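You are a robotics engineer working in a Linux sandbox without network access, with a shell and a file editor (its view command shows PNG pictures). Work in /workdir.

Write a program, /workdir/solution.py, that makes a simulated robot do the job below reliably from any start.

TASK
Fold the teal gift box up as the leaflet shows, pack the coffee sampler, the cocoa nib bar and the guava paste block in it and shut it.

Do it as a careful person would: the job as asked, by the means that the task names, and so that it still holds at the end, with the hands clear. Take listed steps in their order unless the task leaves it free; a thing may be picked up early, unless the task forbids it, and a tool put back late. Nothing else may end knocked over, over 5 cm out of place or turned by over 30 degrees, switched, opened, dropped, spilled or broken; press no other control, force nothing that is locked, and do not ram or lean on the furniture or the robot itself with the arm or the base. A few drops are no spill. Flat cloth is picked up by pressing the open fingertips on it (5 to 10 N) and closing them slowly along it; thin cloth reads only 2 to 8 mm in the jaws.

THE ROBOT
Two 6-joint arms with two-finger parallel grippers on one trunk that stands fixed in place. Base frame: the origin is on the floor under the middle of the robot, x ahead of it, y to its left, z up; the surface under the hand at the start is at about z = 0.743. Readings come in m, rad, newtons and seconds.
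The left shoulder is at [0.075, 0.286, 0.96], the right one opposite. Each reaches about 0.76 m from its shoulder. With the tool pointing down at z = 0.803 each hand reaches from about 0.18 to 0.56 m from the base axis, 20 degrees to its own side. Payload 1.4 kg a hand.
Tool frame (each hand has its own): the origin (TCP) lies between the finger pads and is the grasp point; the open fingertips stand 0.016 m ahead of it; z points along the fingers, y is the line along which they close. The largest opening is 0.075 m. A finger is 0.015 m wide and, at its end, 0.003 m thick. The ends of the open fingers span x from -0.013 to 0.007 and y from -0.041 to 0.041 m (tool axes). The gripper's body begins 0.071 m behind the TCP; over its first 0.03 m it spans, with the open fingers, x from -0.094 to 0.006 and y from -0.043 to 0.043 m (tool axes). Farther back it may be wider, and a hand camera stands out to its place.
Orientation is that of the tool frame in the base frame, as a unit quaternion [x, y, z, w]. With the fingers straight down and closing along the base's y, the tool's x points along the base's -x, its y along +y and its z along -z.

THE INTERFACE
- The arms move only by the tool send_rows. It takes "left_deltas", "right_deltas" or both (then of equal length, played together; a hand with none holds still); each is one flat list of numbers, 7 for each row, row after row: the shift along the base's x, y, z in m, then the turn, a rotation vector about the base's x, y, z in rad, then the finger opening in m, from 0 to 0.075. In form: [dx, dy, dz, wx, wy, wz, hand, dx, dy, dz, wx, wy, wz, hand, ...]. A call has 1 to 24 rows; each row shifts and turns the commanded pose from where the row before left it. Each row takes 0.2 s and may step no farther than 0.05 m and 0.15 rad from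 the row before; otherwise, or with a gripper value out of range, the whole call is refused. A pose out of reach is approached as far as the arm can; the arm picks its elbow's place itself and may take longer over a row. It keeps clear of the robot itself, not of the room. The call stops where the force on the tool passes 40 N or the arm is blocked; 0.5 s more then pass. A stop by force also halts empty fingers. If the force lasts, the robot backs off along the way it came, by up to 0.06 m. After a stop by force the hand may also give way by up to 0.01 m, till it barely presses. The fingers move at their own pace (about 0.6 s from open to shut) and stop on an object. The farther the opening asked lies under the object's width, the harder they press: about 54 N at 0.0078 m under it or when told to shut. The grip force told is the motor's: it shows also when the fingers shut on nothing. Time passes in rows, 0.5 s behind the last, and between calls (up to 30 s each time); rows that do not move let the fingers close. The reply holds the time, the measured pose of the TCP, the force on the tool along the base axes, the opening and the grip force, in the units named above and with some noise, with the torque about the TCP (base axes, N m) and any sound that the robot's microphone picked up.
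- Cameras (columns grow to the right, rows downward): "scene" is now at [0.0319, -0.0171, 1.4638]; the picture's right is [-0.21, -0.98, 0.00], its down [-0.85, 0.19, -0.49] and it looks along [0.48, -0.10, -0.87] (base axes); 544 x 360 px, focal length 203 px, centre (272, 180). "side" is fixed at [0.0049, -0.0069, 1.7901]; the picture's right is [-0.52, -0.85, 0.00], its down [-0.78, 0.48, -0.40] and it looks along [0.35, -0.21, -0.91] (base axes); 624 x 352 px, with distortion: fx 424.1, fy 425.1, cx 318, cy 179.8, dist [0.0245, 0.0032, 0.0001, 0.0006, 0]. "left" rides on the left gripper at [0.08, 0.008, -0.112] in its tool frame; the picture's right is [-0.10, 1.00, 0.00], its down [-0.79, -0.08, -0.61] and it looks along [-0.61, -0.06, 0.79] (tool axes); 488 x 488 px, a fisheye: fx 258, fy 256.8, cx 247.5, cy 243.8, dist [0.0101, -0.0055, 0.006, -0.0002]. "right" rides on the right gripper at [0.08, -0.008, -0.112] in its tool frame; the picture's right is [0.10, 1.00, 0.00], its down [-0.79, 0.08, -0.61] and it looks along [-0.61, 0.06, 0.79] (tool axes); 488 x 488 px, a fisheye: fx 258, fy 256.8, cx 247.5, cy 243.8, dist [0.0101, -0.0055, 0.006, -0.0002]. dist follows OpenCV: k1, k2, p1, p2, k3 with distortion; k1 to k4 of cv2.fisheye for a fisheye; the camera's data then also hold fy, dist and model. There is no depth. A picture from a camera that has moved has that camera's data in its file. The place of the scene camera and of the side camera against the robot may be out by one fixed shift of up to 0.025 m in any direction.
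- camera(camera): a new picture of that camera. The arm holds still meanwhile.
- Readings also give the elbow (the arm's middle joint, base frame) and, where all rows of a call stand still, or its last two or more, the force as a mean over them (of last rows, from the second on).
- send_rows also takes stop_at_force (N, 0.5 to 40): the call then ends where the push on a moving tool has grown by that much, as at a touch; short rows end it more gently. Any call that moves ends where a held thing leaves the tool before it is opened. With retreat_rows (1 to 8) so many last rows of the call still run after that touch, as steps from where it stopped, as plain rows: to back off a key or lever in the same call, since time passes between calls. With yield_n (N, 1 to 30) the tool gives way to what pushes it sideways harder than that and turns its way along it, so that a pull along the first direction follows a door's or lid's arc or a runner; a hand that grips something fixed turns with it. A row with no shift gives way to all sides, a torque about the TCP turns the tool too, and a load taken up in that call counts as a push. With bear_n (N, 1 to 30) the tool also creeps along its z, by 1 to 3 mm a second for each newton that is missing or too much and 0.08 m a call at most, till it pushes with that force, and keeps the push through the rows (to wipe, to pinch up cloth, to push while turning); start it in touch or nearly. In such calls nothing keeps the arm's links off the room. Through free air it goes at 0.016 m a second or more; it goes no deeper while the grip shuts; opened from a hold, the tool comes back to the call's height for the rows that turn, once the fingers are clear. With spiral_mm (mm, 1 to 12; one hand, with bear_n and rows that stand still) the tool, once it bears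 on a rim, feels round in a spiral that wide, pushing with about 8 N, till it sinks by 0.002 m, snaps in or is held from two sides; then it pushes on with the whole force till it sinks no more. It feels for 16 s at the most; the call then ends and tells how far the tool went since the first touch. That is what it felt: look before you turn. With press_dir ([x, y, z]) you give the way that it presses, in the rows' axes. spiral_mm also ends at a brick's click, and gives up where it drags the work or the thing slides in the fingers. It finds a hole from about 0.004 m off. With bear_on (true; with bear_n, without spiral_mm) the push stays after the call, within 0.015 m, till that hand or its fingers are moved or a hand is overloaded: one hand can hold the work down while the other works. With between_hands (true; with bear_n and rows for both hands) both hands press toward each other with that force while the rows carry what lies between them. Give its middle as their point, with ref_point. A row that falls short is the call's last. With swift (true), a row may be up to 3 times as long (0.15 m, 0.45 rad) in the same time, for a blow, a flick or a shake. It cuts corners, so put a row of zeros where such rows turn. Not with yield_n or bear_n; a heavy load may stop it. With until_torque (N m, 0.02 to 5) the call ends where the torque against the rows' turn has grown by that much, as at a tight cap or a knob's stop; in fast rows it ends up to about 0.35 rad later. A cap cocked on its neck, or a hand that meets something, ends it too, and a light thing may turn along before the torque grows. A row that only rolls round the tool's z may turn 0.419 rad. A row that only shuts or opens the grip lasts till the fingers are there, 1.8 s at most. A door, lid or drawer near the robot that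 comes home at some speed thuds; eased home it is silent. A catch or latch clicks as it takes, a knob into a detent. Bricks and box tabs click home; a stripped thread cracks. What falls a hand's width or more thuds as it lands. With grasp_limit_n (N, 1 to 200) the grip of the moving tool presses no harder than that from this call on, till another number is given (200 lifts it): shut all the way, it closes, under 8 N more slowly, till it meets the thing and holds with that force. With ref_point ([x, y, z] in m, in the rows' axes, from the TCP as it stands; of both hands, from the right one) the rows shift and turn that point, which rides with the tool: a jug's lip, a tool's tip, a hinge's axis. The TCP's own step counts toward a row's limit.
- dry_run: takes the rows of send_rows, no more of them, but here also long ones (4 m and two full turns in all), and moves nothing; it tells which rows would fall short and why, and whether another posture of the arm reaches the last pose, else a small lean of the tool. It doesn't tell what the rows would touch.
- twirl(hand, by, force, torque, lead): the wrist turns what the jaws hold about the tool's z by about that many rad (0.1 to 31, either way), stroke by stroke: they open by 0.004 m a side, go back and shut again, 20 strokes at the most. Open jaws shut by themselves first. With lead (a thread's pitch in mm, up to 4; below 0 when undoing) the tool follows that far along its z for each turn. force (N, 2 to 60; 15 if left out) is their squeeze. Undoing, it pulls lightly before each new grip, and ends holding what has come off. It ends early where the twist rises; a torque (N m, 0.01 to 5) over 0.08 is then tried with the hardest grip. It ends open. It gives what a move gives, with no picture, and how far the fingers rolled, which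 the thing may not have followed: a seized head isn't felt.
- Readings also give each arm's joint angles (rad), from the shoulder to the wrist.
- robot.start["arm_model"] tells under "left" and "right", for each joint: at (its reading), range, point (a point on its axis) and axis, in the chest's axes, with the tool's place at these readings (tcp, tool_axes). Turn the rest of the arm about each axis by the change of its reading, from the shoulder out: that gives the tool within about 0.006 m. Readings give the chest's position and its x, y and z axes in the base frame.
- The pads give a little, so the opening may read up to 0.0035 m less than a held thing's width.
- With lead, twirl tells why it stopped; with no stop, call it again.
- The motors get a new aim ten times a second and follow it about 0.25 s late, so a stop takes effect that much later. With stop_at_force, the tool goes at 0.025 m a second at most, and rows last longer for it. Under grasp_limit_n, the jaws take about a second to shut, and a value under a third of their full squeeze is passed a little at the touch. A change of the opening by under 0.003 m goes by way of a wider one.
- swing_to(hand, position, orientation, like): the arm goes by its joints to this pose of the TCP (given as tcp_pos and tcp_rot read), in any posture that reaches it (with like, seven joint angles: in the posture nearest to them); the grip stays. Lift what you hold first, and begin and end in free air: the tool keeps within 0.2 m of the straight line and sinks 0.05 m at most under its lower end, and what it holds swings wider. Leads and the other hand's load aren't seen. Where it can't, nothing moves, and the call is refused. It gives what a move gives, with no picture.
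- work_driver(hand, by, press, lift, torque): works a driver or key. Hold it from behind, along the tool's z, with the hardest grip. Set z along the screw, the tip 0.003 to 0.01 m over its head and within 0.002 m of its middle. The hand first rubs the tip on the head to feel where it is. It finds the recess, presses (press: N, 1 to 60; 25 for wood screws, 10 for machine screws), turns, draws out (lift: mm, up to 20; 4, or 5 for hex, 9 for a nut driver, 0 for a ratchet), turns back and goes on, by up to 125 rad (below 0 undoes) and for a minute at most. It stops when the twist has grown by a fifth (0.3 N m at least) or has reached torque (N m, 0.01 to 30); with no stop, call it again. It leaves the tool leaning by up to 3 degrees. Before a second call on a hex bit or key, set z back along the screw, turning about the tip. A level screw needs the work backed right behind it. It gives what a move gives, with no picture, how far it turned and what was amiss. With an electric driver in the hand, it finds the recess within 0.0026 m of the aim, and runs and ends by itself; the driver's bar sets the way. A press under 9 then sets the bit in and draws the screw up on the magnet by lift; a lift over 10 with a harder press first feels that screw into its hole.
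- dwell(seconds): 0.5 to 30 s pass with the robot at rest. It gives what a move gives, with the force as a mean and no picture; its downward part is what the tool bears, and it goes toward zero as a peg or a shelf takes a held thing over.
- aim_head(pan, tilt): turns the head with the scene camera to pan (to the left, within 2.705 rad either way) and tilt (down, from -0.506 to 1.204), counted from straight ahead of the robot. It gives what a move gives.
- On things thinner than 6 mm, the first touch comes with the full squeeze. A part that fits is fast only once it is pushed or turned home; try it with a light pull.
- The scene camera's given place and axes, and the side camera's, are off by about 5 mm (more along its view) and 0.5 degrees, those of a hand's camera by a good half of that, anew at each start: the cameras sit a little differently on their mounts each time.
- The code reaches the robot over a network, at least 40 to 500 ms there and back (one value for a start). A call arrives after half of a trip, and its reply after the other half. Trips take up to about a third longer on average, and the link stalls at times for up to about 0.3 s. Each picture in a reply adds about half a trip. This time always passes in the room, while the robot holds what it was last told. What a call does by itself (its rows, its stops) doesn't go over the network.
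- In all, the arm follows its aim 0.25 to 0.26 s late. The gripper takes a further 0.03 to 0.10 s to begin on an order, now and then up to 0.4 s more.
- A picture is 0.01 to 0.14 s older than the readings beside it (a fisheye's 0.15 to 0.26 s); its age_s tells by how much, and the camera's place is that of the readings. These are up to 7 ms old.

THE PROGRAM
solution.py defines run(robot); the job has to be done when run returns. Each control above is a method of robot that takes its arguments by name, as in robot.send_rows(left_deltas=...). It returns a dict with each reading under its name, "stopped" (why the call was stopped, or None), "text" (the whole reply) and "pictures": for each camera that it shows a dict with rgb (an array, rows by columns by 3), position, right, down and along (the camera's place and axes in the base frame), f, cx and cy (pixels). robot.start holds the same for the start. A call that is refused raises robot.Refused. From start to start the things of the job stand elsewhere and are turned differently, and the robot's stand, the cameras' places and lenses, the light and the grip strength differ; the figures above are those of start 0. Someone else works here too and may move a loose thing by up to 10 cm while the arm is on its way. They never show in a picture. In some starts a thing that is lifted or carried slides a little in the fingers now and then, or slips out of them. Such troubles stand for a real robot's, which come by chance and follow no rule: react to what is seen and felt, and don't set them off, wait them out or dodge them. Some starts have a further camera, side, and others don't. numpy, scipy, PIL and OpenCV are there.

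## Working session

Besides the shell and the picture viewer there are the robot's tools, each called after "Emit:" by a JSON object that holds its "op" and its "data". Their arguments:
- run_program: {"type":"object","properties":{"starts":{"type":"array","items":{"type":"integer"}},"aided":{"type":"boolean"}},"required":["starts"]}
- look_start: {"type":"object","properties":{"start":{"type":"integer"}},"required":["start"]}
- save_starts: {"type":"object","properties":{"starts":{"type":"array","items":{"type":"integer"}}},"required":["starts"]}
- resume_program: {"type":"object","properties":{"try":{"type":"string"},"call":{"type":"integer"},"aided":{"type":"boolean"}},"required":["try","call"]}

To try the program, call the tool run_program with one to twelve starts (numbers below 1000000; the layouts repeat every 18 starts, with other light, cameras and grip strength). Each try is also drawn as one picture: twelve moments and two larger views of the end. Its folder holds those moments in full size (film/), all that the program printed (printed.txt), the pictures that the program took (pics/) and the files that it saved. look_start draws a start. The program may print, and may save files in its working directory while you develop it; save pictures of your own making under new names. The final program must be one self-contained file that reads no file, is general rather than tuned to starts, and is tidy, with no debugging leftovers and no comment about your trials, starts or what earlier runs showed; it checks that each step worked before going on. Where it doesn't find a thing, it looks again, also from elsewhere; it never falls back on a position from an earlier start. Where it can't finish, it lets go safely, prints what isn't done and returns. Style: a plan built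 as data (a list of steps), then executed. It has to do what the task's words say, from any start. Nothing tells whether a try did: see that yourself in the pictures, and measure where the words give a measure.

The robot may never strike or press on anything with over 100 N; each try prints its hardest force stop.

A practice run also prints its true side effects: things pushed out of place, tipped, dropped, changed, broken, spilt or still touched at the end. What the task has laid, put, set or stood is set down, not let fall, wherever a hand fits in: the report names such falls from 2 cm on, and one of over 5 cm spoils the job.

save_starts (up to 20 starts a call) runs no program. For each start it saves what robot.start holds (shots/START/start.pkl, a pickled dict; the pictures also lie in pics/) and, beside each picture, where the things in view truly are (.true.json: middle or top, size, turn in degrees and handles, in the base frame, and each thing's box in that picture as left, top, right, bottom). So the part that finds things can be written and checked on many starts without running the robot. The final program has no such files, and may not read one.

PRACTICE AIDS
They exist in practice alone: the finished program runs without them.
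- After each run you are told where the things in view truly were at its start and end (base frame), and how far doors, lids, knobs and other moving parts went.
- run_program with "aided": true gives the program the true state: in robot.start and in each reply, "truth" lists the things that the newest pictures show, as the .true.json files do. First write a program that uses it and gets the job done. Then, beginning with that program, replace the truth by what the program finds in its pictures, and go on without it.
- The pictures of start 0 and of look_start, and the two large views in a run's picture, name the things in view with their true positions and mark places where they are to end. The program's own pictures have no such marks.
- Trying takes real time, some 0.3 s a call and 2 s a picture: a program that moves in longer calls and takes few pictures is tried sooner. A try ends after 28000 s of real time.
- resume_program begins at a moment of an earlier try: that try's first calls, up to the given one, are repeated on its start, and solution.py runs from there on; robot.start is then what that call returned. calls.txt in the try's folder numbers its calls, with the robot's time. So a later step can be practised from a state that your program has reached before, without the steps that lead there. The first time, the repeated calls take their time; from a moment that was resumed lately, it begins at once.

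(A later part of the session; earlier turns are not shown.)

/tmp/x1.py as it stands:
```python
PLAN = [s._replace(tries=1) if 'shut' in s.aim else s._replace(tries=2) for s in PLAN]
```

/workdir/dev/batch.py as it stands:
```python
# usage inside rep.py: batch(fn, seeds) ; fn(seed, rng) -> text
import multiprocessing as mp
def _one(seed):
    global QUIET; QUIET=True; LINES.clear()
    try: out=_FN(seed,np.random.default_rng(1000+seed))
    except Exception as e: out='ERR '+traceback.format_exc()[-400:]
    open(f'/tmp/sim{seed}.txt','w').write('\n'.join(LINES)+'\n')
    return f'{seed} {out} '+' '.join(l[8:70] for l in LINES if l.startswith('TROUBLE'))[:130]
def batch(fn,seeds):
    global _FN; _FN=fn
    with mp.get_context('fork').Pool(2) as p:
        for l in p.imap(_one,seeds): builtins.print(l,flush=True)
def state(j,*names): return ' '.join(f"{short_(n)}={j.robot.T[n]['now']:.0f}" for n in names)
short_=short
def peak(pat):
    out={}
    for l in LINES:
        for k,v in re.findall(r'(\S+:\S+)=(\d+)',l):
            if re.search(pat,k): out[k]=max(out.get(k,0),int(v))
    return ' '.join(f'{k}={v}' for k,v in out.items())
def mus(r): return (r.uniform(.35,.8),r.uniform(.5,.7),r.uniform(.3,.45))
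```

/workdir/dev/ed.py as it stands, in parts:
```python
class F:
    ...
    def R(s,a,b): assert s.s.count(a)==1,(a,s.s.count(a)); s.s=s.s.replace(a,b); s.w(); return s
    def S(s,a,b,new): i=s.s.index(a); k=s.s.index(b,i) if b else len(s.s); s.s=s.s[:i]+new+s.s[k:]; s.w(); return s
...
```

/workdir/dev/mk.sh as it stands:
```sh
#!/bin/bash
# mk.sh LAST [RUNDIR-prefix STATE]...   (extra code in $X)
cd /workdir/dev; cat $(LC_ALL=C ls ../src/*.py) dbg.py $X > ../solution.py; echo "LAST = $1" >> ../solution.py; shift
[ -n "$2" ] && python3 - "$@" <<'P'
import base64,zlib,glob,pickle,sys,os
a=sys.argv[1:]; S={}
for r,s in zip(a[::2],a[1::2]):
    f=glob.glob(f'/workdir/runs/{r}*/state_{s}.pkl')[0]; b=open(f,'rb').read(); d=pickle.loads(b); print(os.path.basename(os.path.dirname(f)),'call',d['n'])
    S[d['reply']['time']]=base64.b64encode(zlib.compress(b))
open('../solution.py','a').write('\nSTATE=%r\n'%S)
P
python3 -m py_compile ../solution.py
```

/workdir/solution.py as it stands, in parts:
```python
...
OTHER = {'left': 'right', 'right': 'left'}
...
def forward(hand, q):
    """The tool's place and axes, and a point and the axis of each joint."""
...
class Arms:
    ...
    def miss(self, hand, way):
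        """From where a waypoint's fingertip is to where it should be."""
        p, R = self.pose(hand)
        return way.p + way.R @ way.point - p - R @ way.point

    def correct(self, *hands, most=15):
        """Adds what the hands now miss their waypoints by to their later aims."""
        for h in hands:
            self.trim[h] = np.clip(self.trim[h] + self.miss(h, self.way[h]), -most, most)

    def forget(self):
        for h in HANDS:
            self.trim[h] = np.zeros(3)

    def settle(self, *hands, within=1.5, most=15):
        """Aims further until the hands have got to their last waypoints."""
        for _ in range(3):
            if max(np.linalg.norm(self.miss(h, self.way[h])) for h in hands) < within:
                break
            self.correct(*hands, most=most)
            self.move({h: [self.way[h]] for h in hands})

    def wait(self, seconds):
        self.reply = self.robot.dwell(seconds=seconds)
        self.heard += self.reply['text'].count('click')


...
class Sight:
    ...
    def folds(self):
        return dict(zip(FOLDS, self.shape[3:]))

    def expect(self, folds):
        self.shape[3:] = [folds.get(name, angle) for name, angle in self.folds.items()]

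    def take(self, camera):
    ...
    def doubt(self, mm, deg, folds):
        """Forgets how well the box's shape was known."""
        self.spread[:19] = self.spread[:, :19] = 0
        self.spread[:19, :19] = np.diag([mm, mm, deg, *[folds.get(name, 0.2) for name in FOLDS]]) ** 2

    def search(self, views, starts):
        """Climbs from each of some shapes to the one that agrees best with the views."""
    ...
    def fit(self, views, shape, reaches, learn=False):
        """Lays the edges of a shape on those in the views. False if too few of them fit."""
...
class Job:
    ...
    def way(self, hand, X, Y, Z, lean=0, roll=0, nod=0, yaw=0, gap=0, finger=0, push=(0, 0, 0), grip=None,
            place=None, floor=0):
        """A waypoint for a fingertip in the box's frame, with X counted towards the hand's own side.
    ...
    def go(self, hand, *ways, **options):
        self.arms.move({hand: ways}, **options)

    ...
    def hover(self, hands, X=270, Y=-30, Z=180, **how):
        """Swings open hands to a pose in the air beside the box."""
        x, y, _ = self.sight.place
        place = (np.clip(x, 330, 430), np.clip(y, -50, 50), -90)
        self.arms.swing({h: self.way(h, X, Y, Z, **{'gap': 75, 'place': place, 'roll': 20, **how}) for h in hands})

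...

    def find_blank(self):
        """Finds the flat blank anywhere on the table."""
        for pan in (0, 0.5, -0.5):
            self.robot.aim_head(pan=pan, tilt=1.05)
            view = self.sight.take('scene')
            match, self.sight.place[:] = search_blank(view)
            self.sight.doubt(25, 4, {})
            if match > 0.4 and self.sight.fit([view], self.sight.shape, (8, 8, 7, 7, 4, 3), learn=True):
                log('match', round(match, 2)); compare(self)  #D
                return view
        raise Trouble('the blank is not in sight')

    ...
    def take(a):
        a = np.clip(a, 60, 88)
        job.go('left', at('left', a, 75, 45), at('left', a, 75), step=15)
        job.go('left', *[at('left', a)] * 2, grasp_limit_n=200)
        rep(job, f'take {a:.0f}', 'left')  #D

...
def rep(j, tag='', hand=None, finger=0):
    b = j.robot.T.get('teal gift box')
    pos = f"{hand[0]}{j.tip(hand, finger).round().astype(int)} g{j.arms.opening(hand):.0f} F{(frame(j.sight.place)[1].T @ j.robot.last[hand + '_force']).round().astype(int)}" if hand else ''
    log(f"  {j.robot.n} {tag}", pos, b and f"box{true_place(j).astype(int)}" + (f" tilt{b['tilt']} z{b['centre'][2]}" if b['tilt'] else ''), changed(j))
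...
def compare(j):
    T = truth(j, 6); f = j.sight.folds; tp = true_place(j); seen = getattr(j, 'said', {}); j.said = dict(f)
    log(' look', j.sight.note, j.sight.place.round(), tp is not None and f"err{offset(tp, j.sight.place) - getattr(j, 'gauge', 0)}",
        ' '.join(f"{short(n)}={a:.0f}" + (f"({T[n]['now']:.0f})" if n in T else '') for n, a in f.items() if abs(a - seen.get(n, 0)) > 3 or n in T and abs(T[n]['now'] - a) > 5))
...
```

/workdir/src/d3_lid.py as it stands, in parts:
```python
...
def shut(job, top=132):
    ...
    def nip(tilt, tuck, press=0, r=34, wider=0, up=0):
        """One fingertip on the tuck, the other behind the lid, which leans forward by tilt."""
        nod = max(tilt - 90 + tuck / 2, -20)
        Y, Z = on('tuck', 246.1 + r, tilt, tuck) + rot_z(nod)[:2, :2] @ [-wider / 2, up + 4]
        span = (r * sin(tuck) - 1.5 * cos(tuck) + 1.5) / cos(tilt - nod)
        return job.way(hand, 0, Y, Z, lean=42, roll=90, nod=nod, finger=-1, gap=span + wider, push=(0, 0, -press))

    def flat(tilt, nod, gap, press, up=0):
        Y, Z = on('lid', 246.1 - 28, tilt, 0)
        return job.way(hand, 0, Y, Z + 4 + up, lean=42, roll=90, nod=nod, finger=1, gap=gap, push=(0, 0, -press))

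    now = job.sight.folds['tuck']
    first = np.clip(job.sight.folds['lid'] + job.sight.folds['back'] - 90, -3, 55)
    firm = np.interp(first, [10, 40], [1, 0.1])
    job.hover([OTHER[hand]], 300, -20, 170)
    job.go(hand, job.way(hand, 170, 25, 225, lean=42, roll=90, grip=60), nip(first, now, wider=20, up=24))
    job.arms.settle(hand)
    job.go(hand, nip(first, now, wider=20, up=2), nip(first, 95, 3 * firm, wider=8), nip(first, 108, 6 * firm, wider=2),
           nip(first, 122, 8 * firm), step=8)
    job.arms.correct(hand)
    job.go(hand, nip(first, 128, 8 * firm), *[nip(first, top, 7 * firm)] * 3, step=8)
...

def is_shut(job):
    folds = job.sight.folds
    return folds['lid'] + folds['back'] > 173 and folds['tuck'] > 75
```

```bash
cd /workdir/src; cat b_see.py bb_things.py
```

```text
# ---------------------------------------------------------------- cameras

class View:
    """A picture with the place and axes of its camera; pose gives these for a state of the estimate."""

    def __init__(self, data, pose, state):
        self.lens = {key: data.get(key) for key in ('f', 'fy', 'cx', 'cy', 'dist', 'model')}
        self.pose = pose
        self.at, self.axes = pose(state)
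        self.rgb = cv2.GaussianBlur(np.asarray(data['rgb'], np.float32), (0, 0), 0.7)
        red, green, blue = self.rgb.transpose(2, 0, 1)
        self.teal = (np.minimum(green, blue) - red) / (red + green + blue + 30)
        self.votes = np.clip(self.teal / 0.03 - 1.5, 0, 1) - np.clip(-self.teal / 0.03 - 1, 0, 1)

    def project(self, points, change=np.zeros(6)):
        q = (points - self.at - change[:3]) @ turn(change[3:]) @ self.axes
        lens = self.lens
        if lens['model'] == 'fisheye':
            r = np.hypot(q[..., 0], q[..., 1]) + 1e-9
            angle = np.arctan2(r, q[..., 2])
            bounded = np.minimum(angle, 1.6) ** 2
            xy = q[..., :2] * (angle * np.polyval([*lens['dist'][::-1], 1], bounded) / r)[..., None]
        else:
            xy = q[..., :2] / np.maximum(q[..., 2:], 1)
        return xy * [lens['f'], lens['fy'] or lens['f']] + [lens['cx'], lens['cy']]

    def sample(self, image, pixels):
        """An image of this view's size at an array of rows of pixels; 0 beyond its border."""
        return cv2.remap(image, np.float32(pixels), None, cv2.INTER_LINEAR)


# ---------------------------------------------------------------- the blank

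# The box's frame: the origin is on the table under the middle of the base, X runs to the right,
# Y towards the lid and Z up.

def oblong(x0, x1, y0, y1):
    return [(x0, y0), (x1, y0), (x1, y1), (x0, y1)]


def make_panels():
    """Each panel's parent, a point and the axis of its crease, and its outline in the flat blank."""
    tuck = [(81, 247), (81, 286), (78.5, 295), (72, 301.5), (63, 304)]
    ear = [(96, 64), (147, 64), (150, 67), (150, 107.5), (126, 122), (96, 124)]
    wing = [(88, 128.5), (99, 131.5), (110, 137.5), (120, 147), (128, 157), (141, 179), (141, 219), (88, 238)]
    panels = {'base': (None, None, None, oblong(-97, 97, -60.5, 60.5)),
              'front': ('base', (0, -61.5), (-1, 0, 0), oblong(-94, 94, -125.3, -62.5)),
              'back': ('base', (0, 61.5), (1, 0, 0), oblong(-94, 94, 62.5, 125.6)),
              'lid': ('back', (0, 126.6), (1, 0, 0), oblong(-86.3, 86.3, 127.6, 245.1)),
              'tuck': ('lid', (0, 246.1), (1, 0, 0), tuck + [(-x, y) for x, y in tuck[::-1]])}
    for hand, s in SIDE.items():
        for name, parent, crease, outline in (
                ('front ear', 'front', 95, [(x, -y) for x, y in ear[::-1]]), ('back ear', 'back', 95, ear),
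                ('wing', 'lid', 87.2, wing), ('outer', 'base', 98.1, oblong(99, 162.2, -62.5, 62.5)),
                ('top', f'{hand} outer', 163.2, oblong(164, 169.2, -58.7, 58.7)),
                ('inner', f'{hand} top', 170, [(171, -58.7), (230, -56), (230, 56), (171, 58.7)])):
            panels[f'{hand} {name}'] = (parent, (s * crease, 0), (0, -s, 0), [(s * x, y) for x, y in outline[::s]])
    return panels


PANELS = make_panels()
FOLDS = list(PANELS)[1:]
FOLD_RANGE = np.array([{'front': (-2, 110), 'back': (-2, 110), 'lid': (-20, 91), 'outer': (-2, 95)}.get(
    name.split()[-1], (-20, 120)) for name in FOLDS]).T


def folded(folds):
    """For each panel, the turn and the shift that take its flat points (Z = 0 in the card's middle) to the box's frame."""
    frames = {'base': (np.eye(3), np.array([0, 0, 1.5]))}
    for name in FOLDS:
        parent, crease, axis, _ = PANELS[name]
        (R, t), bend = frames[parent], turn(np.radians(folds[name]) * np.array(axis))
        frames[name] = (R @ bend, t + R @ (np.eye(3) - bend) @ [*crease, 0])
    return frames


def frame(place):
    """Origin and axes of a frame on the table, given as x, y and turn."""
    return np.array([place[0], place[1], TABLE]), rot_z(place[2])


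def sides_of(polygon):
    """An anticlockwise polygon's corners, the ways to the next ones and the outward normals."""
    corners = np.array(polygon, float)
    ways = np.roll(corners, -1, 0) - corners
    return corners, ways, ways[:, ::-1] * [1, -1] / np.linalg.norm(ways, axis=1)[:, None]


class Card:
    """The box as a body of flat panels. A shape is its place followed by the angles of its creases."""

    def __init__(self, step=6):
        rows, self.bounds = [], np.zeros((len(PANELS), 3, 10))
        for k, (name, (_, _, _, outline)) in enumerate(PANELS.items()):
            hinges = [(FOLDS.index(n), PANELS[n][1], PANELS[n][2]) for n in FOLDS if name in (n, PANELS[n][0])]
            corners, ways, normals = sides_of(outline)
            self.bounds[k, :, :len(corners)] = np.c_[normals, -(normals * corners).sum(1) - 1].T
            for corner, way, normal in zip(corners, ways, normals):
                count = max(round(np.linalg.norm(way) / step), 1)
                for point in corner + way * (np.arange(count)[:, None] + 0.5) / count:
                    near = [i for i, at, axis in hinges if abs((point - at) @ [-axis[1], axis[0]]) < 1.5]
                    rows.append([k, *point, *normal, (near + [-1])[0]])
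        rows = np.array(rows)
        self.panel, self.crease = rows[:, 0].astype(int), rows[:, 5].astype(int)
        self.points, self.normals = rows[:, 1:3], rows[:, 3:5]
        self.firsts = np.flatnonzero(np.diff(self.panel)) + 1

    def posed(self, shape):
        """The panels' axes and origins and the points along their edges, in the base frame."""
        (origin, B), frames = frame(shape[:3]), folded(dict(zip(FOLDS, shape[3:]))).values()
        R, t = B @ np.array([R for R, _ in frames]), origin + np.array([t for _, t in frames]) @ B.T
        return R, t, t[self.panel] + np.einsum('nij,nj->ni', R[self.panel, :, :2], self.points)

    def seen(self, view, shape, posed):
        """The edge points as a view has them: their places, pixels and outward normals, and which of them show."""
        R, t, points = posed
        own = R[self.panel]
        outward, ray = np.einsum('nij,nj->ni', own[:, :, :2], self.normals), view.at - points
        far = (self.crease < 0) & ((outward * ray).sum(1) > 0)
        points = points + own[:, :, 2] * (np.sign((own[:, :, 2] * ray).sum(1)) * np.where(far, -1.5, 1.5))[:, None]
        pixels, along, out = view.project(np.array([points, points + np.cross(own[:, :, 2], outward), points + outward]))
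        normals = (along - pixels)[:, ::-1] * [1, -1] / (np.linalg.norm(along - pixels, axis=1)[:, None] + 1e-9)
        normals *= np.sign(((out - pixels) * normals).sum(1))[:, None]
        local, eye = (points - t[:, None]) @ R, (view.at - t[:, None]) @ R
        share = local[..., 2:] / (local[..., 2:] - eye[..., 2:] + 1e-9)
        through = local + share * (eye - local)
        through[..., 2] = 1
        hidden = ((through @ self.bounds).max(2) <= 0) & (share[..., 0] > 0) & (share[..., 0] < 1)
        hidden[self.panel, np.arange(len(points))] = False
        return points, pixels, normals, ~hidden.any(0) & ((self.crease < 0) | (shape[3 + self.crease] > 25))

    def agreement(self, views, shape):
        """How well a shape covers the teal of the views and lies along their edges."""
        posed, total = self.posed(shape), 0
        for view in views:
            _, pixels, normals, shows = self.seen(view, shape, posed)
            cover = np.zeros(view.teal.shape, np.uint8)
            for outline in np.split(np.int32(np.clip(pixels, -2000, 2000) * 8), self.firsts):
                cv2.fillPoly(cover, [outline], 1, shift=3)
            across = pixels[shows, None] + normals[shows, None] * np.array([[-2.0], [2.0]])
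            if len(across):
                colours, teal = view.sample(view.rgb, across), view.sample(view.teal, across)[:, 0]
                contrast = np.abs(colours[:, 0] - colours[:, 1]).sum(1) / (colours.sum((1, 2)) + 60)
                total += ((np.minimum(contrast / 0.08, 1) - 0.35) * (teal > 0.06)).sum()
            total += cv2.mean(view.votes, cover)[0] * cv2.countNonZero(cover) / 40
        return total


CARD = Card()


def search_blank(view):
    """The flat blank's rough place, from matching its shape to the table as seen from above."""
    cell, size = 6, 55
    x, y = np.meshgrid(np.arange(-200, 1000, cell), np.arange(-700, 700, cell))
    votes = view.sample(view.votes, view.project(np.stack([x, y, np.full_like(x, TABLE)], -1)))
    best = (-np.inf, None)
    for yaw in range(-180, 180, 3):
        shape = np.zeros((2 * size + 1,) * 2, np.float32)
        for _, _, _, outline in PANELS.values():
            cv2.fillPoly(shape, [np.int32(np.round(outline @ rot_z(yaw)[:2, :2].T / cell + size))], 1)
        shape = 2 * shape - cv2.dilate(shape, np.ones((9, 9)))
        match = cv2.matchTemplate(votes, shape, cv2.TM_CCORR) / np.abs(shape).sum()
        i, j = np.unravel_index(match.argmax(), match.shape)
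        if match[i, j] > best[0]:
            best = (match[i, j], np.array([x[i + size, j + size], y[i + size, j + size], yaw], float))
    return best


def find_edges(view, pixels, normals, reach, outline_only):
    """How far along each normal the clearest edge of something teal lies, and where there is one."""
    offsets = np.arange(-reach - 3, reach + 3.01, 0.5)
    across = pixels[:, None] + offsets[:, None] * normals[:, None]
    colours, teal = view.sample(view.rgb, across), view.sample(view.teal, across)
    inner, outer = colours[:, 4:-8], colours[:, 8:-4]
    contrast = np.abs(inner - outer).sum(2) / (colours.sum(2).mean(1)[:, None] * 2 + 60)
    wood = teal[:, 12:] < -0.04
    valid = (teal[:, :-12] > 0.07) & (colours[:, 12:].sum(2) > 0) & (wood | (not outline_only))
    k = (contrast * valid * np.exp(-(offsets[6:-6] / reach) ** 2)).argmax(1).clip(1, contrast.shape[1] - 2)
    rows = np.arange(len(k))
    before, peak, after = (contrast[rows, k + d] for d in (-1, 0, 1))
    found = valid[rows, k] & (peak > 0.025) & (peak >= np.maximum(before, after) * 0.97)
    shift = np.clip(0.25 * (after - before) / np.maximum(2 * peak - before - after, 1e-6), -0.5, 0.5)
    return offsets[6 + k] + shift, found * np.where(wood[rows, k], 1, 0.3)


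class Sight:
    """Keeps the box's shape and the errors of the arms and cameras, as one Kalman filter."""

    PART = {'box': slice(0, 19), 'scene': slice(19, 25), 'left': slice(25, 47), 'right': slice(47, 69)}
    JITTER = [1.0] * 3 + [0.004] * 3

    def __init__(self, arms):
        self.arms = arms
        self.state = np.r_[np.zeros(25), ARM_USUAL, ARM_USUAL]
        self.spread = np.diag(np.r_[np.ones(19), [13] * 3, [0.008] * 3, ARM_SPREAD, ARM_SPREAD]) ** 2
        self.shape, self.place = self.state[:19], self.state[:3]
        arms.errors = {h: self.state[self.PART[h]] for h in HANDS}

    @property
    def folds(self):
        return dict(zip(FOLDS, self.shape[3:]))

    def expect(self, folds):
        self.shape[3:] = [folds.get(name, angle) for name, angle in self.folds.items()]

    def take(self, camera):
        data, part = self.arms.robot.camera(camera=camera)['pictures'][camera], self.PART[camera]
        at, axes = np.array(data['position']) * 1e3, np.array([data['right'], data['down'], data['along']], float).T
        if camera == 'scene':
            def pose(state):
                return at + state[part][:3], turn(state[part][3:]) @ axes
        else:
            p, R = self.arms.reading(camera)
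            q = inverse(camera, p, R)[0]
            torques = weight_torques(camera, q)

            def pose(state):
                e = state[part]
                p_true, R_true = true_pose(camera, q, e, torques)
                return p_true + R_true @ (R.T @ (at - p) + e[EYE_SHIFT]), R_true @ turn(e[EYE_TILT]) @ R.T @ axes
        return View(data, pose, self.state)

    def doubt(self, mm, deg, folds):
        """Forgets how well the box's shape was known."""
        self.spread[:19] = self.spread[:, :19] = 0
        self.spread[:19, :19] = np.diag([mm, mm, deg, *[folds.get(name, 0.2) for name in FOLDS]]) ** 2

    def search(self, views, starts):
        """Climbs from each of some shapes to the one that agrees best with the views."""
        spread = np.sqrt(np.diag(self.spread)[:19])
        grain = np.array([1, 1, 0.5] + [1 if name in ('back', 'lid') else 2 for name in FOLDS])
        results = []
        for start in starts:
            def merit(shape):
                return CARD.agreement(views, shape) - 4 * np.log1p(((shape - start) / spread) ** 2).sum()

            shape, best = start, merit(start)
            for size, count in ((20, 0), (8, 2), (4, 1), (3, 8), (2, 1), (1, 1)):
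                for i in np.flatnonzero((spread >= size * grain / 2)[:19 if count else 3]):
                    span = count if i > 2 and spread[i] > 10 else 1
                    for _ in range(6):
                        trials = [shape + np.eye(19)[i] * size * grain[i] * k for k in range(-span, span + 1) if k]
                        trials = [np.r_[t[:3], np.clip(t[3:], *FOLD_RANGE)] for t in trials]
                        score, trial = max(((merit(t), t) for t in trials), key=lambda r: r[0])
                        if score <= best:
                            break
                        best, shape, span = score, trial, 1
            results.append((best, shape))
        return max(results, key=lambda r: r[0])[1]

    def fit(self, views, shape, reaches, learn=False):
        """Lays the edges of a shape on those in the views. False if too few of them fit."""
        n = len(self.state)
        usual = np.r_[self.state, np.zeros(6 * len(views))]
        prior = np.diag(np.r_[np.ones(n), np.tile(self.JITTER, len(views))] ** -2.0)
        prior[:n, :n] = np.linalg.inv(self.spread)
        state = np.r_[shape, usual[19:]]
        steering = []
        for v, view in enumerate(views):
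            at, axes = view.pose(self.state)
            nudged = [view.pose(self.state + d) for d in np.eye(n) * 1e-4]
            H = np.array([np.r_[p - at, turn_of(R @ axes.T)] for p, R in nudged]).T / 1e-4
            steering.append(np.c_[H, np.eye(6, 6 * len(views), 6 * v)])
        for reach in reaches:
            posed = CARD.posed(state[:19])
            moves = np.stack([CARD.posed(state[:19] + d)[2] - posed[2] for d in np.eye(19) * 0.01], 2) / 0.01
            rows = []
            for v, view in enumerate(views):
                (at, axes), jitter = view.pose(state[:n]), state[n + 6 * v:][:6]
                view.at, view.axes = at + jitter[:3], turn(jitter[3:]) @ axes
                points, pixels, normals, shows = CARD.seen(view, state[:19], posed)
                miss, weight = find_edges(view, pixels, normals, reach, reach > 6)
                slope = np.stack([((view.project(points, d) - pixels) * normals).sum(1) for d in np.eye(6) * 1e-4], 1) / 1e-4
                J = slope @ steering[v]
                J[:, :19] = -np.einsum('ni,nij->nj', slope[:, :3], moves)
                rows.append(np.c_[J, miss, weight * np.where(CARD.crease < 0, 1, 0.4)][shows & (weight > 0)])
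            rows = np.vstack(rows)
            J, miss, trust, step = rows[:, :-2], rows[:, -2], rows[:, -1], np.zeros(len(state))
            for _ in range(6):
                weight = 0.5 * trust / (1 + ((miss - J @ step) / max(reach / 4, 0.8)) ** 2) ** 2
                information = J.T @ (J * weight[:, None]) + prior
                step = np.linalg.solve(information, J.T @ (weight * miss) - prior @ (state - usual))
            state = state + step
        good = trust @ (np.abs(miss - J @ step) < 1)
        self.note = (round(good), round(good / (trust.sum() + 1e-9), 2), round(CARD.agreement(views, state[:19])))  #D
        if good < 25 or good < 0.55 * trust.sum():
            return False
        keep = n if learn else 19
        self.state[:keep] = state[:keep]
        if learn:
            self.spread = np.linalg.inv(information)[:n, :n]
        return True


# ---------------------------------------------------------------- the goods and the table

def oval(x, y, across, along, first=0, last=360):
    angles = np.linspace(first, last, 16)
    return np.c_[x + across * cos(angles), y + along * sin(angles)]


def bowl(y):
    return [(oval(0, y, 14, 13, 180), (160, 95, 70)), (oval(0, y, 12, 9, 0, 180), (80, 60, 58))]


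# A good's width, length and height, its colour, and the patches of the print on its top.
Good = namedtuple('Good', 'size colour print')
GOODS = {
    'coffee sampler': Good((46, 85, 20), (178, 62, 60), [
        (oblong(-23, 23, -31, 29), (238, 230, 220)), (oblong(-18, 18, 12, 24), (175, 165, 160)),
        (oblong(-13, 13, 32, 39), (220, 160, 155)), (oblong(-7, 7, -38, -33), (210, 135, 130)), *bowl(-15)]),
    'cocoa nib bar': Good((40, 88, 16), (215, 190, 75), [
        ([(-20, -44), (20, -44), (20, 10), (-20, -1)], (215, 212, 200)), (oblong(-16, 16, 26, 37), (120, 102, 58)),
        (oblong(-16, 16, -40, -36), (165, 163, 155)), *bowl(-16)]),
    'guava paste block': Good((42, 70, 17), (215, 138, 160), [
        ([(-21, -35), (21, -35), (21, 9), (-21, 0)], (218, 210, 192)), (oblong(-17, 17, 19, 31), (135, 85, 98)),
        (oblong(-16, 16, -32, -27), (172, 165, 150)), (oval(-4, -15, 8.5, 8.5), (232, 155, 55)),
        (oval(6, -12, 7, 7), (232, 155, 55))])}
SHADED_WOOD, SHADED_CARD = (135, 92, 68), (55, 95, 98)


def shades(rgb):
    """Brightness and two colour differences, which the light only shifts."""
    red, green, blue = np.log(rgb + 12).transpose(2, 0, 1)
    return cv2.GaussianBlur(np.dstack([(red + green + blue) / 3, 1.6 * (red - green), 1.2 * (green - blue)]), (0, 0), 1)


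def sketch(good, cell, ground, gain):
    """A good's top as it looks from above, with a border of the ground's colour; in strong light it burns out."""
    half = np.round((np.array(good.size[:2]) + 6) / cell) * cell / 2
    image = np.full((*np.int32(half[::-1] * 8), 3), ground, np.float32)
    width, length = good.size[0] / 2, good.size[1] / 2
    for outline, colour in [(oblong(-width, width, -length, length), good.colour), *good.print]:
        cv2.fillPoly(image, [np.int32((outline + half) * 4)], colour)
    image = np.minimum(image * gain + 1.4 * np.maximum(image * gain - 255, 0).mean(2, keepdims=True), 255)
    return shades(cv2.resize(image, tuple(np.int32(np.round(2 * half / cell))), interpolation=cv2.INTER_AREA))


def match_good(view, good, middle, reach, turns, cell, ground):
    """The best match of a good's top at one height: its score, middle and turn."""
    templates = [sketch(good, cell, ground, gain) for gain in (1, 1.35, 1.8)]
    n = int(reach / cell)
    u, v = np.meshgrid(*[(np.arange(-n, n + size) - (size - 1) / 2) * cell for size in templates[0].shape[1::-1]])
    best = (-1, middle, 0)
    for angle in turns:
        A = rot_z(angle)[:, :2]
        patch = shades(view.sample(view.rgb, view.project(middle + np.dstack([u, v]) @ A.T)))
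        match = np.max([cv2.matchTemplate(patch, template, cv2.TM_CCOEFF_NORMED) for template in templates], 0)
        i, j = np.unravel_index(match.argmax(), match.shape)
        if match[i, j] > best[0]:
            best = (match[i, j], middle + A @ [j - n, i - n] * cell, angle)
    return best


def find_good(view, name, around, reach, in_box=False):
    """How well a good is seen near a spot, and its place; the score is 0 where another good fits better."""
    middle = np.r_[around[:2], TABLE + 3 * in_box + GOODS[name].size[2]]
    ground = SHADED_CARD if in_box else SHADED_WOOD
    _, middle, angle = match_good(view, GOODS[name], middle, reach, range(0, 360, 12), 4, ground)
    score, middle, angle = match_good(view, GOODS[name], middle, 6, angle + np.arange(-9, 10, 1.5), 2, ground)
    rival = max(match_good(view, GOODS[other], middle, 10, [angle], 2, ground)[0] for other in GOODS if other != name)
    return score * (score > rival), np.r_[middle[:2], angle]


def table_map(view, x, y):
    """Where the table shows bare wood and where paper, on a grid of places."""
    rgb = view.sample(view.rgb, view.project(np.stack([x, y, np.full_like(x, TABLE)], -1))) + 5
    warmth, light = np.log(rgb[..., 0] / rgb[..., 2]), rgb.sum(2)
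    warm = warmth > 0.3
    usual, level = np.median(warmth[warm]), np.median(light[warm])
    wood = (np.abs(warmth - usual) < 0.25) & (light > 0.4 * level) & (light < 1.7 * level)
    return wood, (warmth < usual - 0.3) & (rgb[..., 0] > 0.75 * rgb[..., 1]) & (light > 0.9 * level)


def find_leaflet(view):
    """How far ahead the leaflet stands."""
    x, y = np.meshgrid(np.arange(300.0, 1000, 4), np.arange(-300.0, 300, 4))
    paper = cv2.morphologyEx(np.uint8(table_map(view, x, y)[1]), cv2.MORPH_CLOSE, np.ones((5, 5)))
    paper = cv2.morphologyEx(paper, cv2.MORPH_OPEN, np.ones((27, 3)), borderValue=0)
    return x[(paper > 0) & (np.abs(y) < 110)].min(initial=x.max())
```

```bash
cd /workdir; sed -n '60,140p' runs/061_start18/log.txt | cut -c1-230; grep -h "robot's body" runs/06*/log.txt | cut -c1-200 | wc -l; cat dev/sm.sh; cat dev/ed.py
```

```text
 look (773, 0.95, 2796) [349.  -1. -92.] err[ 0.9 -0.8  0. ] RI=6(6)
== 7b start the right side flap call 136 t=225
  141 land r[163   4  -2] g75 F[-1  0 13] box[344  -1 -92] 
  142 shut 70 r[167   4  -2] g66 F[ 0  0 14] box[344  -3 -92] 
  143 risen 42 r[167   2   1] g56 F[2 0 8] box[345   0 -92] RI=46 RT=5
 look (764, 0.95, 2791) [349.   0. -92.] err[ 0.1 -1.1  0. ] RI=21(22)
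== 8a start the back wall call 151 t=254
  158 land r[118  54  -2] g74 F[ 3 -8 15] box[345   1 -92] RI=22 RT=-0
  159 shut 69 r[118  60  -3] g63 F[-2  5 16] box[346   0 -92] 
  160 risen 56 r[118  56   1] g53 F[-2  5  4] box[345   1 -92] 
 look (768, 0.95, 2803) [350.   1. -92.] err[ 0.2 -0.6 -0.1] 
== 8b start the back wall call 168 t=294
  174 land r[116  56  -3] g74 F[ 2 -5 13] box[345   1 -92] 
  175 shut 69 r[116  61  -3] g63 F[-1  2 16] box[346   1 -92] 
  176 risen 56 r[116  57   1] g53 F[-1  2  8] box[346   1 -92] 
 look (760, 0.95, 2788) [350.   1. -92.] err[ 0.6 -0.6 -0. ] 
== 8c start the back wall call 184 t=333
  190 land r[116  56  -3] g75 F[-2  2 15] box[345   1 -92] 
  191 shut 69 r[116  60  -3] g64 F[-2  2 16] box[347   1 -92] 
  192 risen 56 r[115  54   1] g54 F[0 3 8] box[341   2 -92] back=4 RBE=3
 look (766, 0.96, 2824) [346.   2. -92.] err[ 0.2 -0.9 -0.5] back=4(4)
== 8d start the back wall call 200 t=372
  205 land r[118  56  -2] g74 F[-2 -2 14] box[341   2 -92] 
  206 shut 69 r[117  61  -3] g62 F[ 0  0 16] box[342   1 -92] 
  207 risen 56 r[116  57   1] g57 F[-2  4  9] box[334   2 -92] back=53 RBE=16
 look (731, 0.96, 2979) [336.   1. -91.] err[0.5 0.  0.2] back=24(24)
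== 9a start the front wall call 215 t=410
  !221 t=423 left hand out of reach, approached as far as the arm can: row 5 (row 5: the arm would meet the robot's body; s
PRINT   trouble: the left hand fell short
TROUBLE Trouble('the left hand fell short') ['start_front:1159', 'pinch:1119', 'go:737']
  221 exc l[ 59 -91   1] g75 F[0 2 5] box[331   0 -92] back=24
  222 exc r[273 -25 182] g75 F[0 3 0] box[331   0 -92] 
  !227 t=428 left hand out of reach, approached as far as the arm can: row 1 (row 1: the arm would meet the robot's body; s
PRINT   trouble while letting go: the left hand fell short
 look (737, 0.96, 2950) [336.   1. -91.] err[0.4 1.  0.3] 
== 9b start the front wall call 239 t=448
  !241 t=459 left hand out of reach, approached as far as the arm can: row 14 (row 14: the arm would meet the robot's body;
PRINT   trouble: the left hand fell short
TROUBLE Trouble('the left hand fell short') ['start_front:1159', 'pinch:1116', 'go:737']
  241 exc l[  66 -102   52] g75 F[2 2 1] box[331   0 -92] 
  242 exc r[269 -27 182] g75 F[ 2  0 -2] box[331   0 -92] 
 look (729, 0.96, 2935) [336.   1. -91.] err[0.4 0.9 0.3] 
== 9c start the front wall call 259 t=483
  !264 t=498 left hand out of reach, approached as far as the arm can: row 5 (row 5: the arm would meet the robot's body; s
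PRINT   trouble: the left hand fell short
TROUBLE Trouble('the left hand fell short') ['start_front:1159', 'pinch:1119', 'go:737']
  264 exc l[ 61 -93   1] g75 F[0 0 8] box[331   0 -92] 
  265 exc r[267 -22 185] g75 F[ 1  0 -2] box[331   0 -92] 
 look (729, 0.95, 2928) [336.   1. -91.] err[0.4 1.  0.3] 
== 9d start the front wall call 282 t=523
  !289 t=539 left hand out of reach, approached as far as the arm can: row 5 (row 5: the arm would meet the robot's body; s
PRINT   trouble: the left hand fell short
TROUBLE Trouble('the left hand fell short') ['start_front:1159', 'pinch:1119', 'go:737']
  289 exc l[ 61 -93   1] g75 F[2 2 6] box[331   1 -92] 
  290 exc r[270 -23 185] g75 F[ 1  0 -2] box[331   1 -92] 
 look (738, 0.96, 2949) [335.   2. -91.] err[1.1 0.1 0.3] 
== 9e start the front wall call 307 t=564
  !309 t=576 left hand out of reach, approached as far as the arm can: row 14 (row 14: the arm would meet the robot's body;
PRINT   trouble: the left hand fell short
TROUBLE Trouble('the left hand fell short') ['start_front:1159', 'pinch:1116', 'go:737']
  309 exc l[  66 -105   54] g75 F[0 1 2] box[330   1 -92] 
  310 exc r[268 -22 185] g75 F[ 0  1 -2] box[330   1 -92] 
 look (724, 0.96, 2935) [336.   2. -91.] err[1.3 0.1 0.3] 
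== 9f start the front wall call 327 t=599
  !332 t=614 left hand out of reach, approached as far as the arm can: row 5 (row 5: the arm would meet the robot's body; s
PRINT   trouble: the left hand fell short
TROUBLE Trouble('the left hand fell short') ['start_front:1159', 'pinch:1119', 'go:737']
  332 exc l[ 60 -91   1] g75 F[-1  1  6] box[330   1 -92] 
  333 exc r[269 -25 184] g75 F[ 1  1 -2] box[330   1 -92] 
  !338 t=619 left hand out of reach, approached as far as the arm can: row 2 (row 2: the arm would meet the robot's body; s
PRINT   trouble while letting go: the left hand fell short
 look (733, 0.96, 2980) [336.   1. -91.] err[ 1.2 -0.   0.3] 
== 9g start the front wall call 350 t=638
  !356 t=655 left hand out of reach, approached as far as the arm can: row 5 (row 5: the arm would meet the robot's body; s
PRINT   trouble: the left hand fell short
TROUBLE Trouble('the left hand fell short') ['start_front:1159', 'pinch:1119', 'go:737']
  356 exc l[ 60 -93   1] g74 F[0 1 5] box[330   1 -92] 
  357 exc r[268 -21 187] g75 F[ 1  0 -2] box[330   1 -92] 
  !362 t=660 left hand out of reach, approached as far as the arm can: row 1 (row 1: the arm would meet the robot's body; s
PRINT   trouble while letting go: the left hand fell short
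 look (729, 0.95, 2940) [336.   2. -91.] err[1.3 0.1 0.3] 
53
#!/bin/bash
# summary
for d in /workdir/runs/$1*; do echo "#### $(basename $d) $(grep '^== ' $d/log.txt | awk '{print $2}' | tr '\n' ' ')"; grep -E '^(TROUBLE|EXC|FINISHED|end t|let_go)' $d/log.txt | cut -c1-${W:-170}; done
class F:
    def __init__(s,n): import glob; s.p=glob.glob(f'/workdir/src/{n}_*.py')[0]; s.s=open(s.p).read()
    def R(s,a,b): assert s.s.count(a)==1,(a,s.s.count(a)); s.s=s.s.replace(a,b); s.w(); return s
    def S(s,a,b,new): i=s.s.index(a); k=s.s.index(b,i) if b else len(s.s); s.s=s.s[:i]+new+s.s[k:]; s.w(); return s
    def w(s): open(s.p,'w').write(s.s)
```

```bash
cd /workdir/dev; grep -n "start the front wall'" ../runs/061_start18/solution.py; python3 - <<'P'
from ed import F
F('c').R('''    def find_blank(self):''','''    def glance(self, hand, *loose):
        """Finds the box's place and some creases anew while the other hand is at work on it."""
        sight = self.sight
        views = [sight.take(hand), sight.take('scene')]
        sight.doubt(25, 6, dict.fromkeys(loose, 20))
        fits = sight.fit(views, sight.search(views, [sight.shape.copy()]), (5, 4, 3, 3))
        compare(self)  #D
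        return fits

    def find_blank(self):''')
F('d3').S("    now = job.sight.folds['tuck']\n    first", "def is_shut", '''    def lower(tilts, r):
        for tilt in tilts:
            job.arms.correct(hand, most=20)
            job.go(hand, nip(tilt, top, 5, r), step=8)
            rep(job, f'lid{tilt:.0f} {job.arms.miss(hand, job.arms.way[hand]).round()}', hand, -1)  #D

    def lid_tilt():
        return job.sight.folds['lid'] + job.sight.folds['back'] - 90

    now, first = job.sight.folds['tuck'], np.clip(lid_tilt(), -3, 55)
    firm = np.interp(first, [10, 40], [1, 0.1])
    job.hover([OTHER[hand]], 165, -10, 170, lean=25, roll=80)
    job.go(hand, job.way(hand, 170, 25, 225, lean=42, roll=90, grip=60), nip(first, now, wider=20, up=24))
    job.arms.settle(hand)
    job.go(hand, nip(first, now, wider=20, up=2), nip(first, 95, 3 * firm, wider=8), nip(first, 108, 6 * firm, wider=2),
           nip(first, 122, 8 * firm), step=8)
    job.arms.correct(hand)
    job.go(hand, nip(first, 128, 8 * firm), *[nip(first, top, 7 * firm)] * 3, step=8)
    rep(job, 'nipped', hand, -1)  #D
    lower([tilt for tilt in (15, 30, 45, 55) if tilt > first], 34)
    # The box slides along until the lid leans well forward.
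    job.sight.expect({'lid': max(first, 35) + 90 - job.sight.folds['back'], 'tuck': 140})
    job.sight.place[0] -= 22 * firm
    job.glance(OTHER[hand], 'lid')
    lower(np.linspace(np.clip(lid_tilt(), 25, 60), 73, 4)[1:], 40)
    job.sight.expect({'lid': 90, 'tuck': 91, 'back': 90})
    job.arms.settle(hand, within=4, most=25)
    rep(job, f'low {job.arms.trim[hand].round()}', hand, -1)  #D
    job.arms.trim[hand] *= [0.5, 0.5, 0.8]
    job.go(hand, nip(74, 125, 3, 30), nip(75, 112, 2, 22), flat(76, 30, 34, 3), flat(77, 10, 60, 3), flat(78, -10, 60, 3), step=8)
    rep(job, 'off', hand, 1)  #D
    job.arms.forget()
    job.go(hand, flat(82, -10, 60, 7), flat(90, -10, 60, 12), flat(90, -10, 60, 17), step=8)
    rep(job, 'pressed', hand, 1)  #D
    job.arms.wait(10)
    job.go(hand, flat(90, -10, 60, 0, 4), flat(90, -10, 60, 0, 70), step=15)


''')
P
X=/tmp/x1.py ./mk.sh 26 067_start27 26a; sed -n '/^def shut/,/^def is_shut/p' ../src/d3_lid.py | head -30; ls /workdir/dev
```

```text
1577:    Step('start the front wall', start_front, folds_over(42, 'front'), 12, ['front'], FOR_FRONT),
067_start27 call 650
def shut(job, top=132):
    """Pinches the tuck towards the lid, lowers the lid till the tuck is inside and presses it home."""
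    hand = 'right'

    def on(panel, spot, tilt, tuck):
        R, t = folded({**job.sight.folds, 'lid': tilt + 90 - job.sight.folds['back'], 'tuck': tuck})[panel]
        return (R @ [0, spot, -1.5] + t)[1:]

    def nip(tilt, tuck, press=0, r=34, wider=0, up=0):
        """One fingertip on the tuck, the other behind the lid, which leans forward by tilt."""
        nod = max(tilt - 90 + tuck / 2, -20)
        Y, Z = on('tuck', 246.1 + r, tilt, tuck) + rot_z(nod)[:2, :2] @ [-wider / 2, up + 4]
        span = (r * sin(tuck) - 1.5 * cos(tuck) + 1.5) / cos(tilt - nod)
        return job.way(hand, 0, Y, Z, lean=42, roll=90, nod=nod, finger=-1, gap=span + wider, push=(0, 0, -press))

    def flat(tilt, nod, gap, press, up=0):
        Y, Z = on('lid', 246.1 - 28, tilt, 0)
        return job.way(hand, 0, Y, Z + 4 + up, lean=42, roll=90, nod=nod, finger=1, gap=gap, push=(0, 0, -press))

    def lower(tilts, r):
        for tilt in tilts:
            job.arms.correct(hand, most=20)
            job.go(hand, nip(tilt, top, 5, r), step=8)
            rep(job, f'lid{tilt:.0f} {job.arms.miss(hand, job.arms.way[hand]).round()}', hand, -1)  #D

    def lid_tilt():
        return job.sight.folds['lid'] + job.sight.folds['back'] - 90

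    now, first = job.sight.folds['tuck'], np.clip(lid_tilt(), -3, 55)
    firm = np.interp(first, [10, 40], [1, 0.1])
b_see_old.py
batch.py
c_job_old.py
calib.py
cam.py
dbg.py
dbg_old.py
e1.py
e10.py
e11.py
e12.py
e13.py
e14.py
e15.py
e16.py
e17.py
e18.py
e19.py
e2.py
e20.py
e21.py
e22.py
e23.py
e24.py
e25.py
e26.py
e27.py
e28.py
e29.py
e3.py
e30.py
e4.py
e5.py
e6.py
e7.py
e8.py
e9.py
ed.py
env.py
fing.py
fitk.py
flat.py
fr.py
g1.py
g2.py
g3.py
kin.py
lg.sh
lib0.py
lib1.py
lib2.py
mk.sh
n1.py
n2.py
null.py
rect.py
rep.py
rep_old.py
s1.py
s2.py
s3.py
s4.py
s5.py
sets.pkl
sim.sh
sm.sh
stub.py
t1.py
t2.py
t3.py
t9.py
top.py
v.py
vis.py
vt1.py
```

```bash
cd /workdir; sed -n '/^FOR_FRONT/,+2p;/^def bring_box/,/^def run/p' runs/061_start18/solution.py | head -50; grep -n "bring" runs/061_start*/log.txt | head -20; sed -n '1,12p' dev/rep.py; cat dev/sim.sh; cat dev/stub.py | head -40
```

```text
FOR_FRONT, FOR_BACK = (350, (16, 25, 7)), (328, (32, 25, 7))
FOR_SIDES, FOR_LID = (415, (18, 25, 7)), (347, (10, 10, 3))
WINGS = ('left wing', 'right wing')
def bring_box(job, distance, leeway):
    """Moves the box until it stands square at this distance."""
    goal = berth(distance)
    for _ in range(3):
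        if (np.abs(offset(job.sight.place, goal)) < leeway).all():
            break
        log('-- bring', goal)  #D
        means = carry_by_sides if len(job.clicked) == 2 else carry_by_front if job.sight.folds['front'] > 70 else drag
        attempt(job, partial(means, goal=goal), [])


def perform(job, step):
    for _ in range(step.tries):
        if step.done(job):
            break
        announce(job, step)  #D
        if step.stand:
            bring_box(job, *step.stand)
        attempt(job, step.act, step.creases)
    if not step.done(job):
        raise Trouble(f'it did not work in {step.tries} tries')


def run(robot):
runs/061_start19/log.txt:84:-- bring [350.   0. -90.]
runs/061_start19/log.txt:114:-- bring [328.   0. -90.]
runs/061_start19/log.txt:121:-- bring [328.   0. -90.]
runs/061_start19/log.txt:128:-- bring [328.   0. -90.]
runs/061_start19/log.txt:142:-- bring [328.   0. -90.]
runs/061_start19/log.txt:149:-- bring [328.   0. -90.]
runs/061_start19/log.txt:156:-- bring [328.   0. -90.]
runs/061_start27/log.txt:124:-- bring [415.   0. -90.]
runs/061_start32/log.txt:104:-- bring [350.   0. -90.]
runs/061_start32/log.txt:126:-- bring [328.   0. -90.]
runs/061_start32/log.txt:141:-- bring [328.   0. -90.]
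runs/061_start32/log.txt:199:-- bring [415.   0. -90.]
runs/061_start32/log.txt:206:-- bring [415.   0. -90.]
runs/061_start34/log.txt:64:-- bring [350.   0. -90.]
runs/061_start34/log.txt:82:-- bring [350.   0. -90.]
runs/061_start34/log.txt:134:-- bring [415.   0. -90.]
runs/061_start34/log.txt:149:-- bring [415.   0. -90.]
runs/061_start35/log.txt:112:-- bring [328.   0. -90.]
runs/061_start35/log.txt:152:-- bring [415.   0. -90.]
runs/061_start35/log.txt:167:-- bring [415.   0. -90.]
"""My own rough physics stand-in (from measured sizes), for designing moves."""
import mujoco,sys,pickle,glob,os,io,traceback
SRC=''.join(open(f).read() for f in sorted(glob.glob('/workdir/src/*.py')))
exec(SRC)
np.set_printoptions(precision=1,suppress=True,linewidth=200)
from scipy.spatial import ConvexHull
S=lambda v:' '.join(f'{x:.6g}' for x in np.ravel(v))
def panels():
    P=[('base',None,(0,0),None,[(-96.6,-60),(96.6,-60),(96.6,60),(-96.6,60)])]
    R=lambda x0,x1,y0,y1:[(x0,y0),(x1,y0),(x1,y1),(x0,y1)]
    P+=[('front wall','base',(0,-61.5),(-1,0,0),R(-93.5,93.5,-125.3,-63)),('back wall','base',(0,61.5),(1,0,0),R(-93.5,93.5,63,125.1)),
        ('lid','back wall',(0,126.6),(1,0,0),R(-85.7,85.7,128.1,244.6)),('tuck flap','lid',(0,246.1),(1,0,0),[(-81,247.6),(81,247.6),(81,286),(72,301.5),(63,304),(-63,304),(-72,301.5),(-81,286)])]
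#!/bin/bash
python3 rep.py | sed -E 's/ ?LIW=1[123] LWT=1[123]//; s/ ?[lr]F.:base=[0-9]+//g; s/ F\[[^]]*\]//' | grep -v '^ *$'
import sys,pickle,json,glob,os,runpy,numpy as np
from scipy.spatial.transform import Rotation as Rot
s=int(sys.argv[1]); st=pickle.load(open(f'/workdir/shots/{s}/start.pkl','rb'))
th={}
for f in glob.glob(f'/workdir/shots/{s}/pics/*.true.json'):
    for t in json.load(open(f))['things']: th.setdefault(t['name'],t)
st['truth']=list(th.values())
class R:
    Refused=RuntimeError
    start=st
    def __init__(s): s.r=dict(st); s.r['text']=''
    def send_rows(s,**k):
        s.r=dict(s.r)
        for h in('left','right'):
            if h+'_deltas' in k:
                D=np.reshape(k[h+'_deltas'],(-1,7)); p=np.array(s.r[h+'_tcp_pos']); q=Rot.from_quat(s.r[h+'_tcp_rot'])
                assert len(D)<=24
                for d in D:
                    assert np.linalg.norm(d[:3])<=.05 and np.linalg.norm(d[3:6])<=.15,d
                    p=p+d[:3]; q=Rot.from_rotvec(d[3:6])*q
                s.r[h+'_tcp_pos']=list(p); s.r[h+'_tcp_rot']=list(q.as_quat()); s.r['time']+=.2*len(D)+.7
        return s.r
    def camera(s,camera): return {'pictures':{camera:st['pictures'][camera]}}
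    def dwell(s,seconds): return s.r
    def aim_head(s,**k): return s.r
    def dry_run(s,**k): return {'text':''}
os.makedirs('/tmp/stub',exist_ok=True); os.chdir('/tmp/stub'); r=R()
runpy.run_path(sys.argv[2] if len(sys.argv)>2 else '/workdir/solution.py')['run'](r); print('ok',r.r['time'])
```

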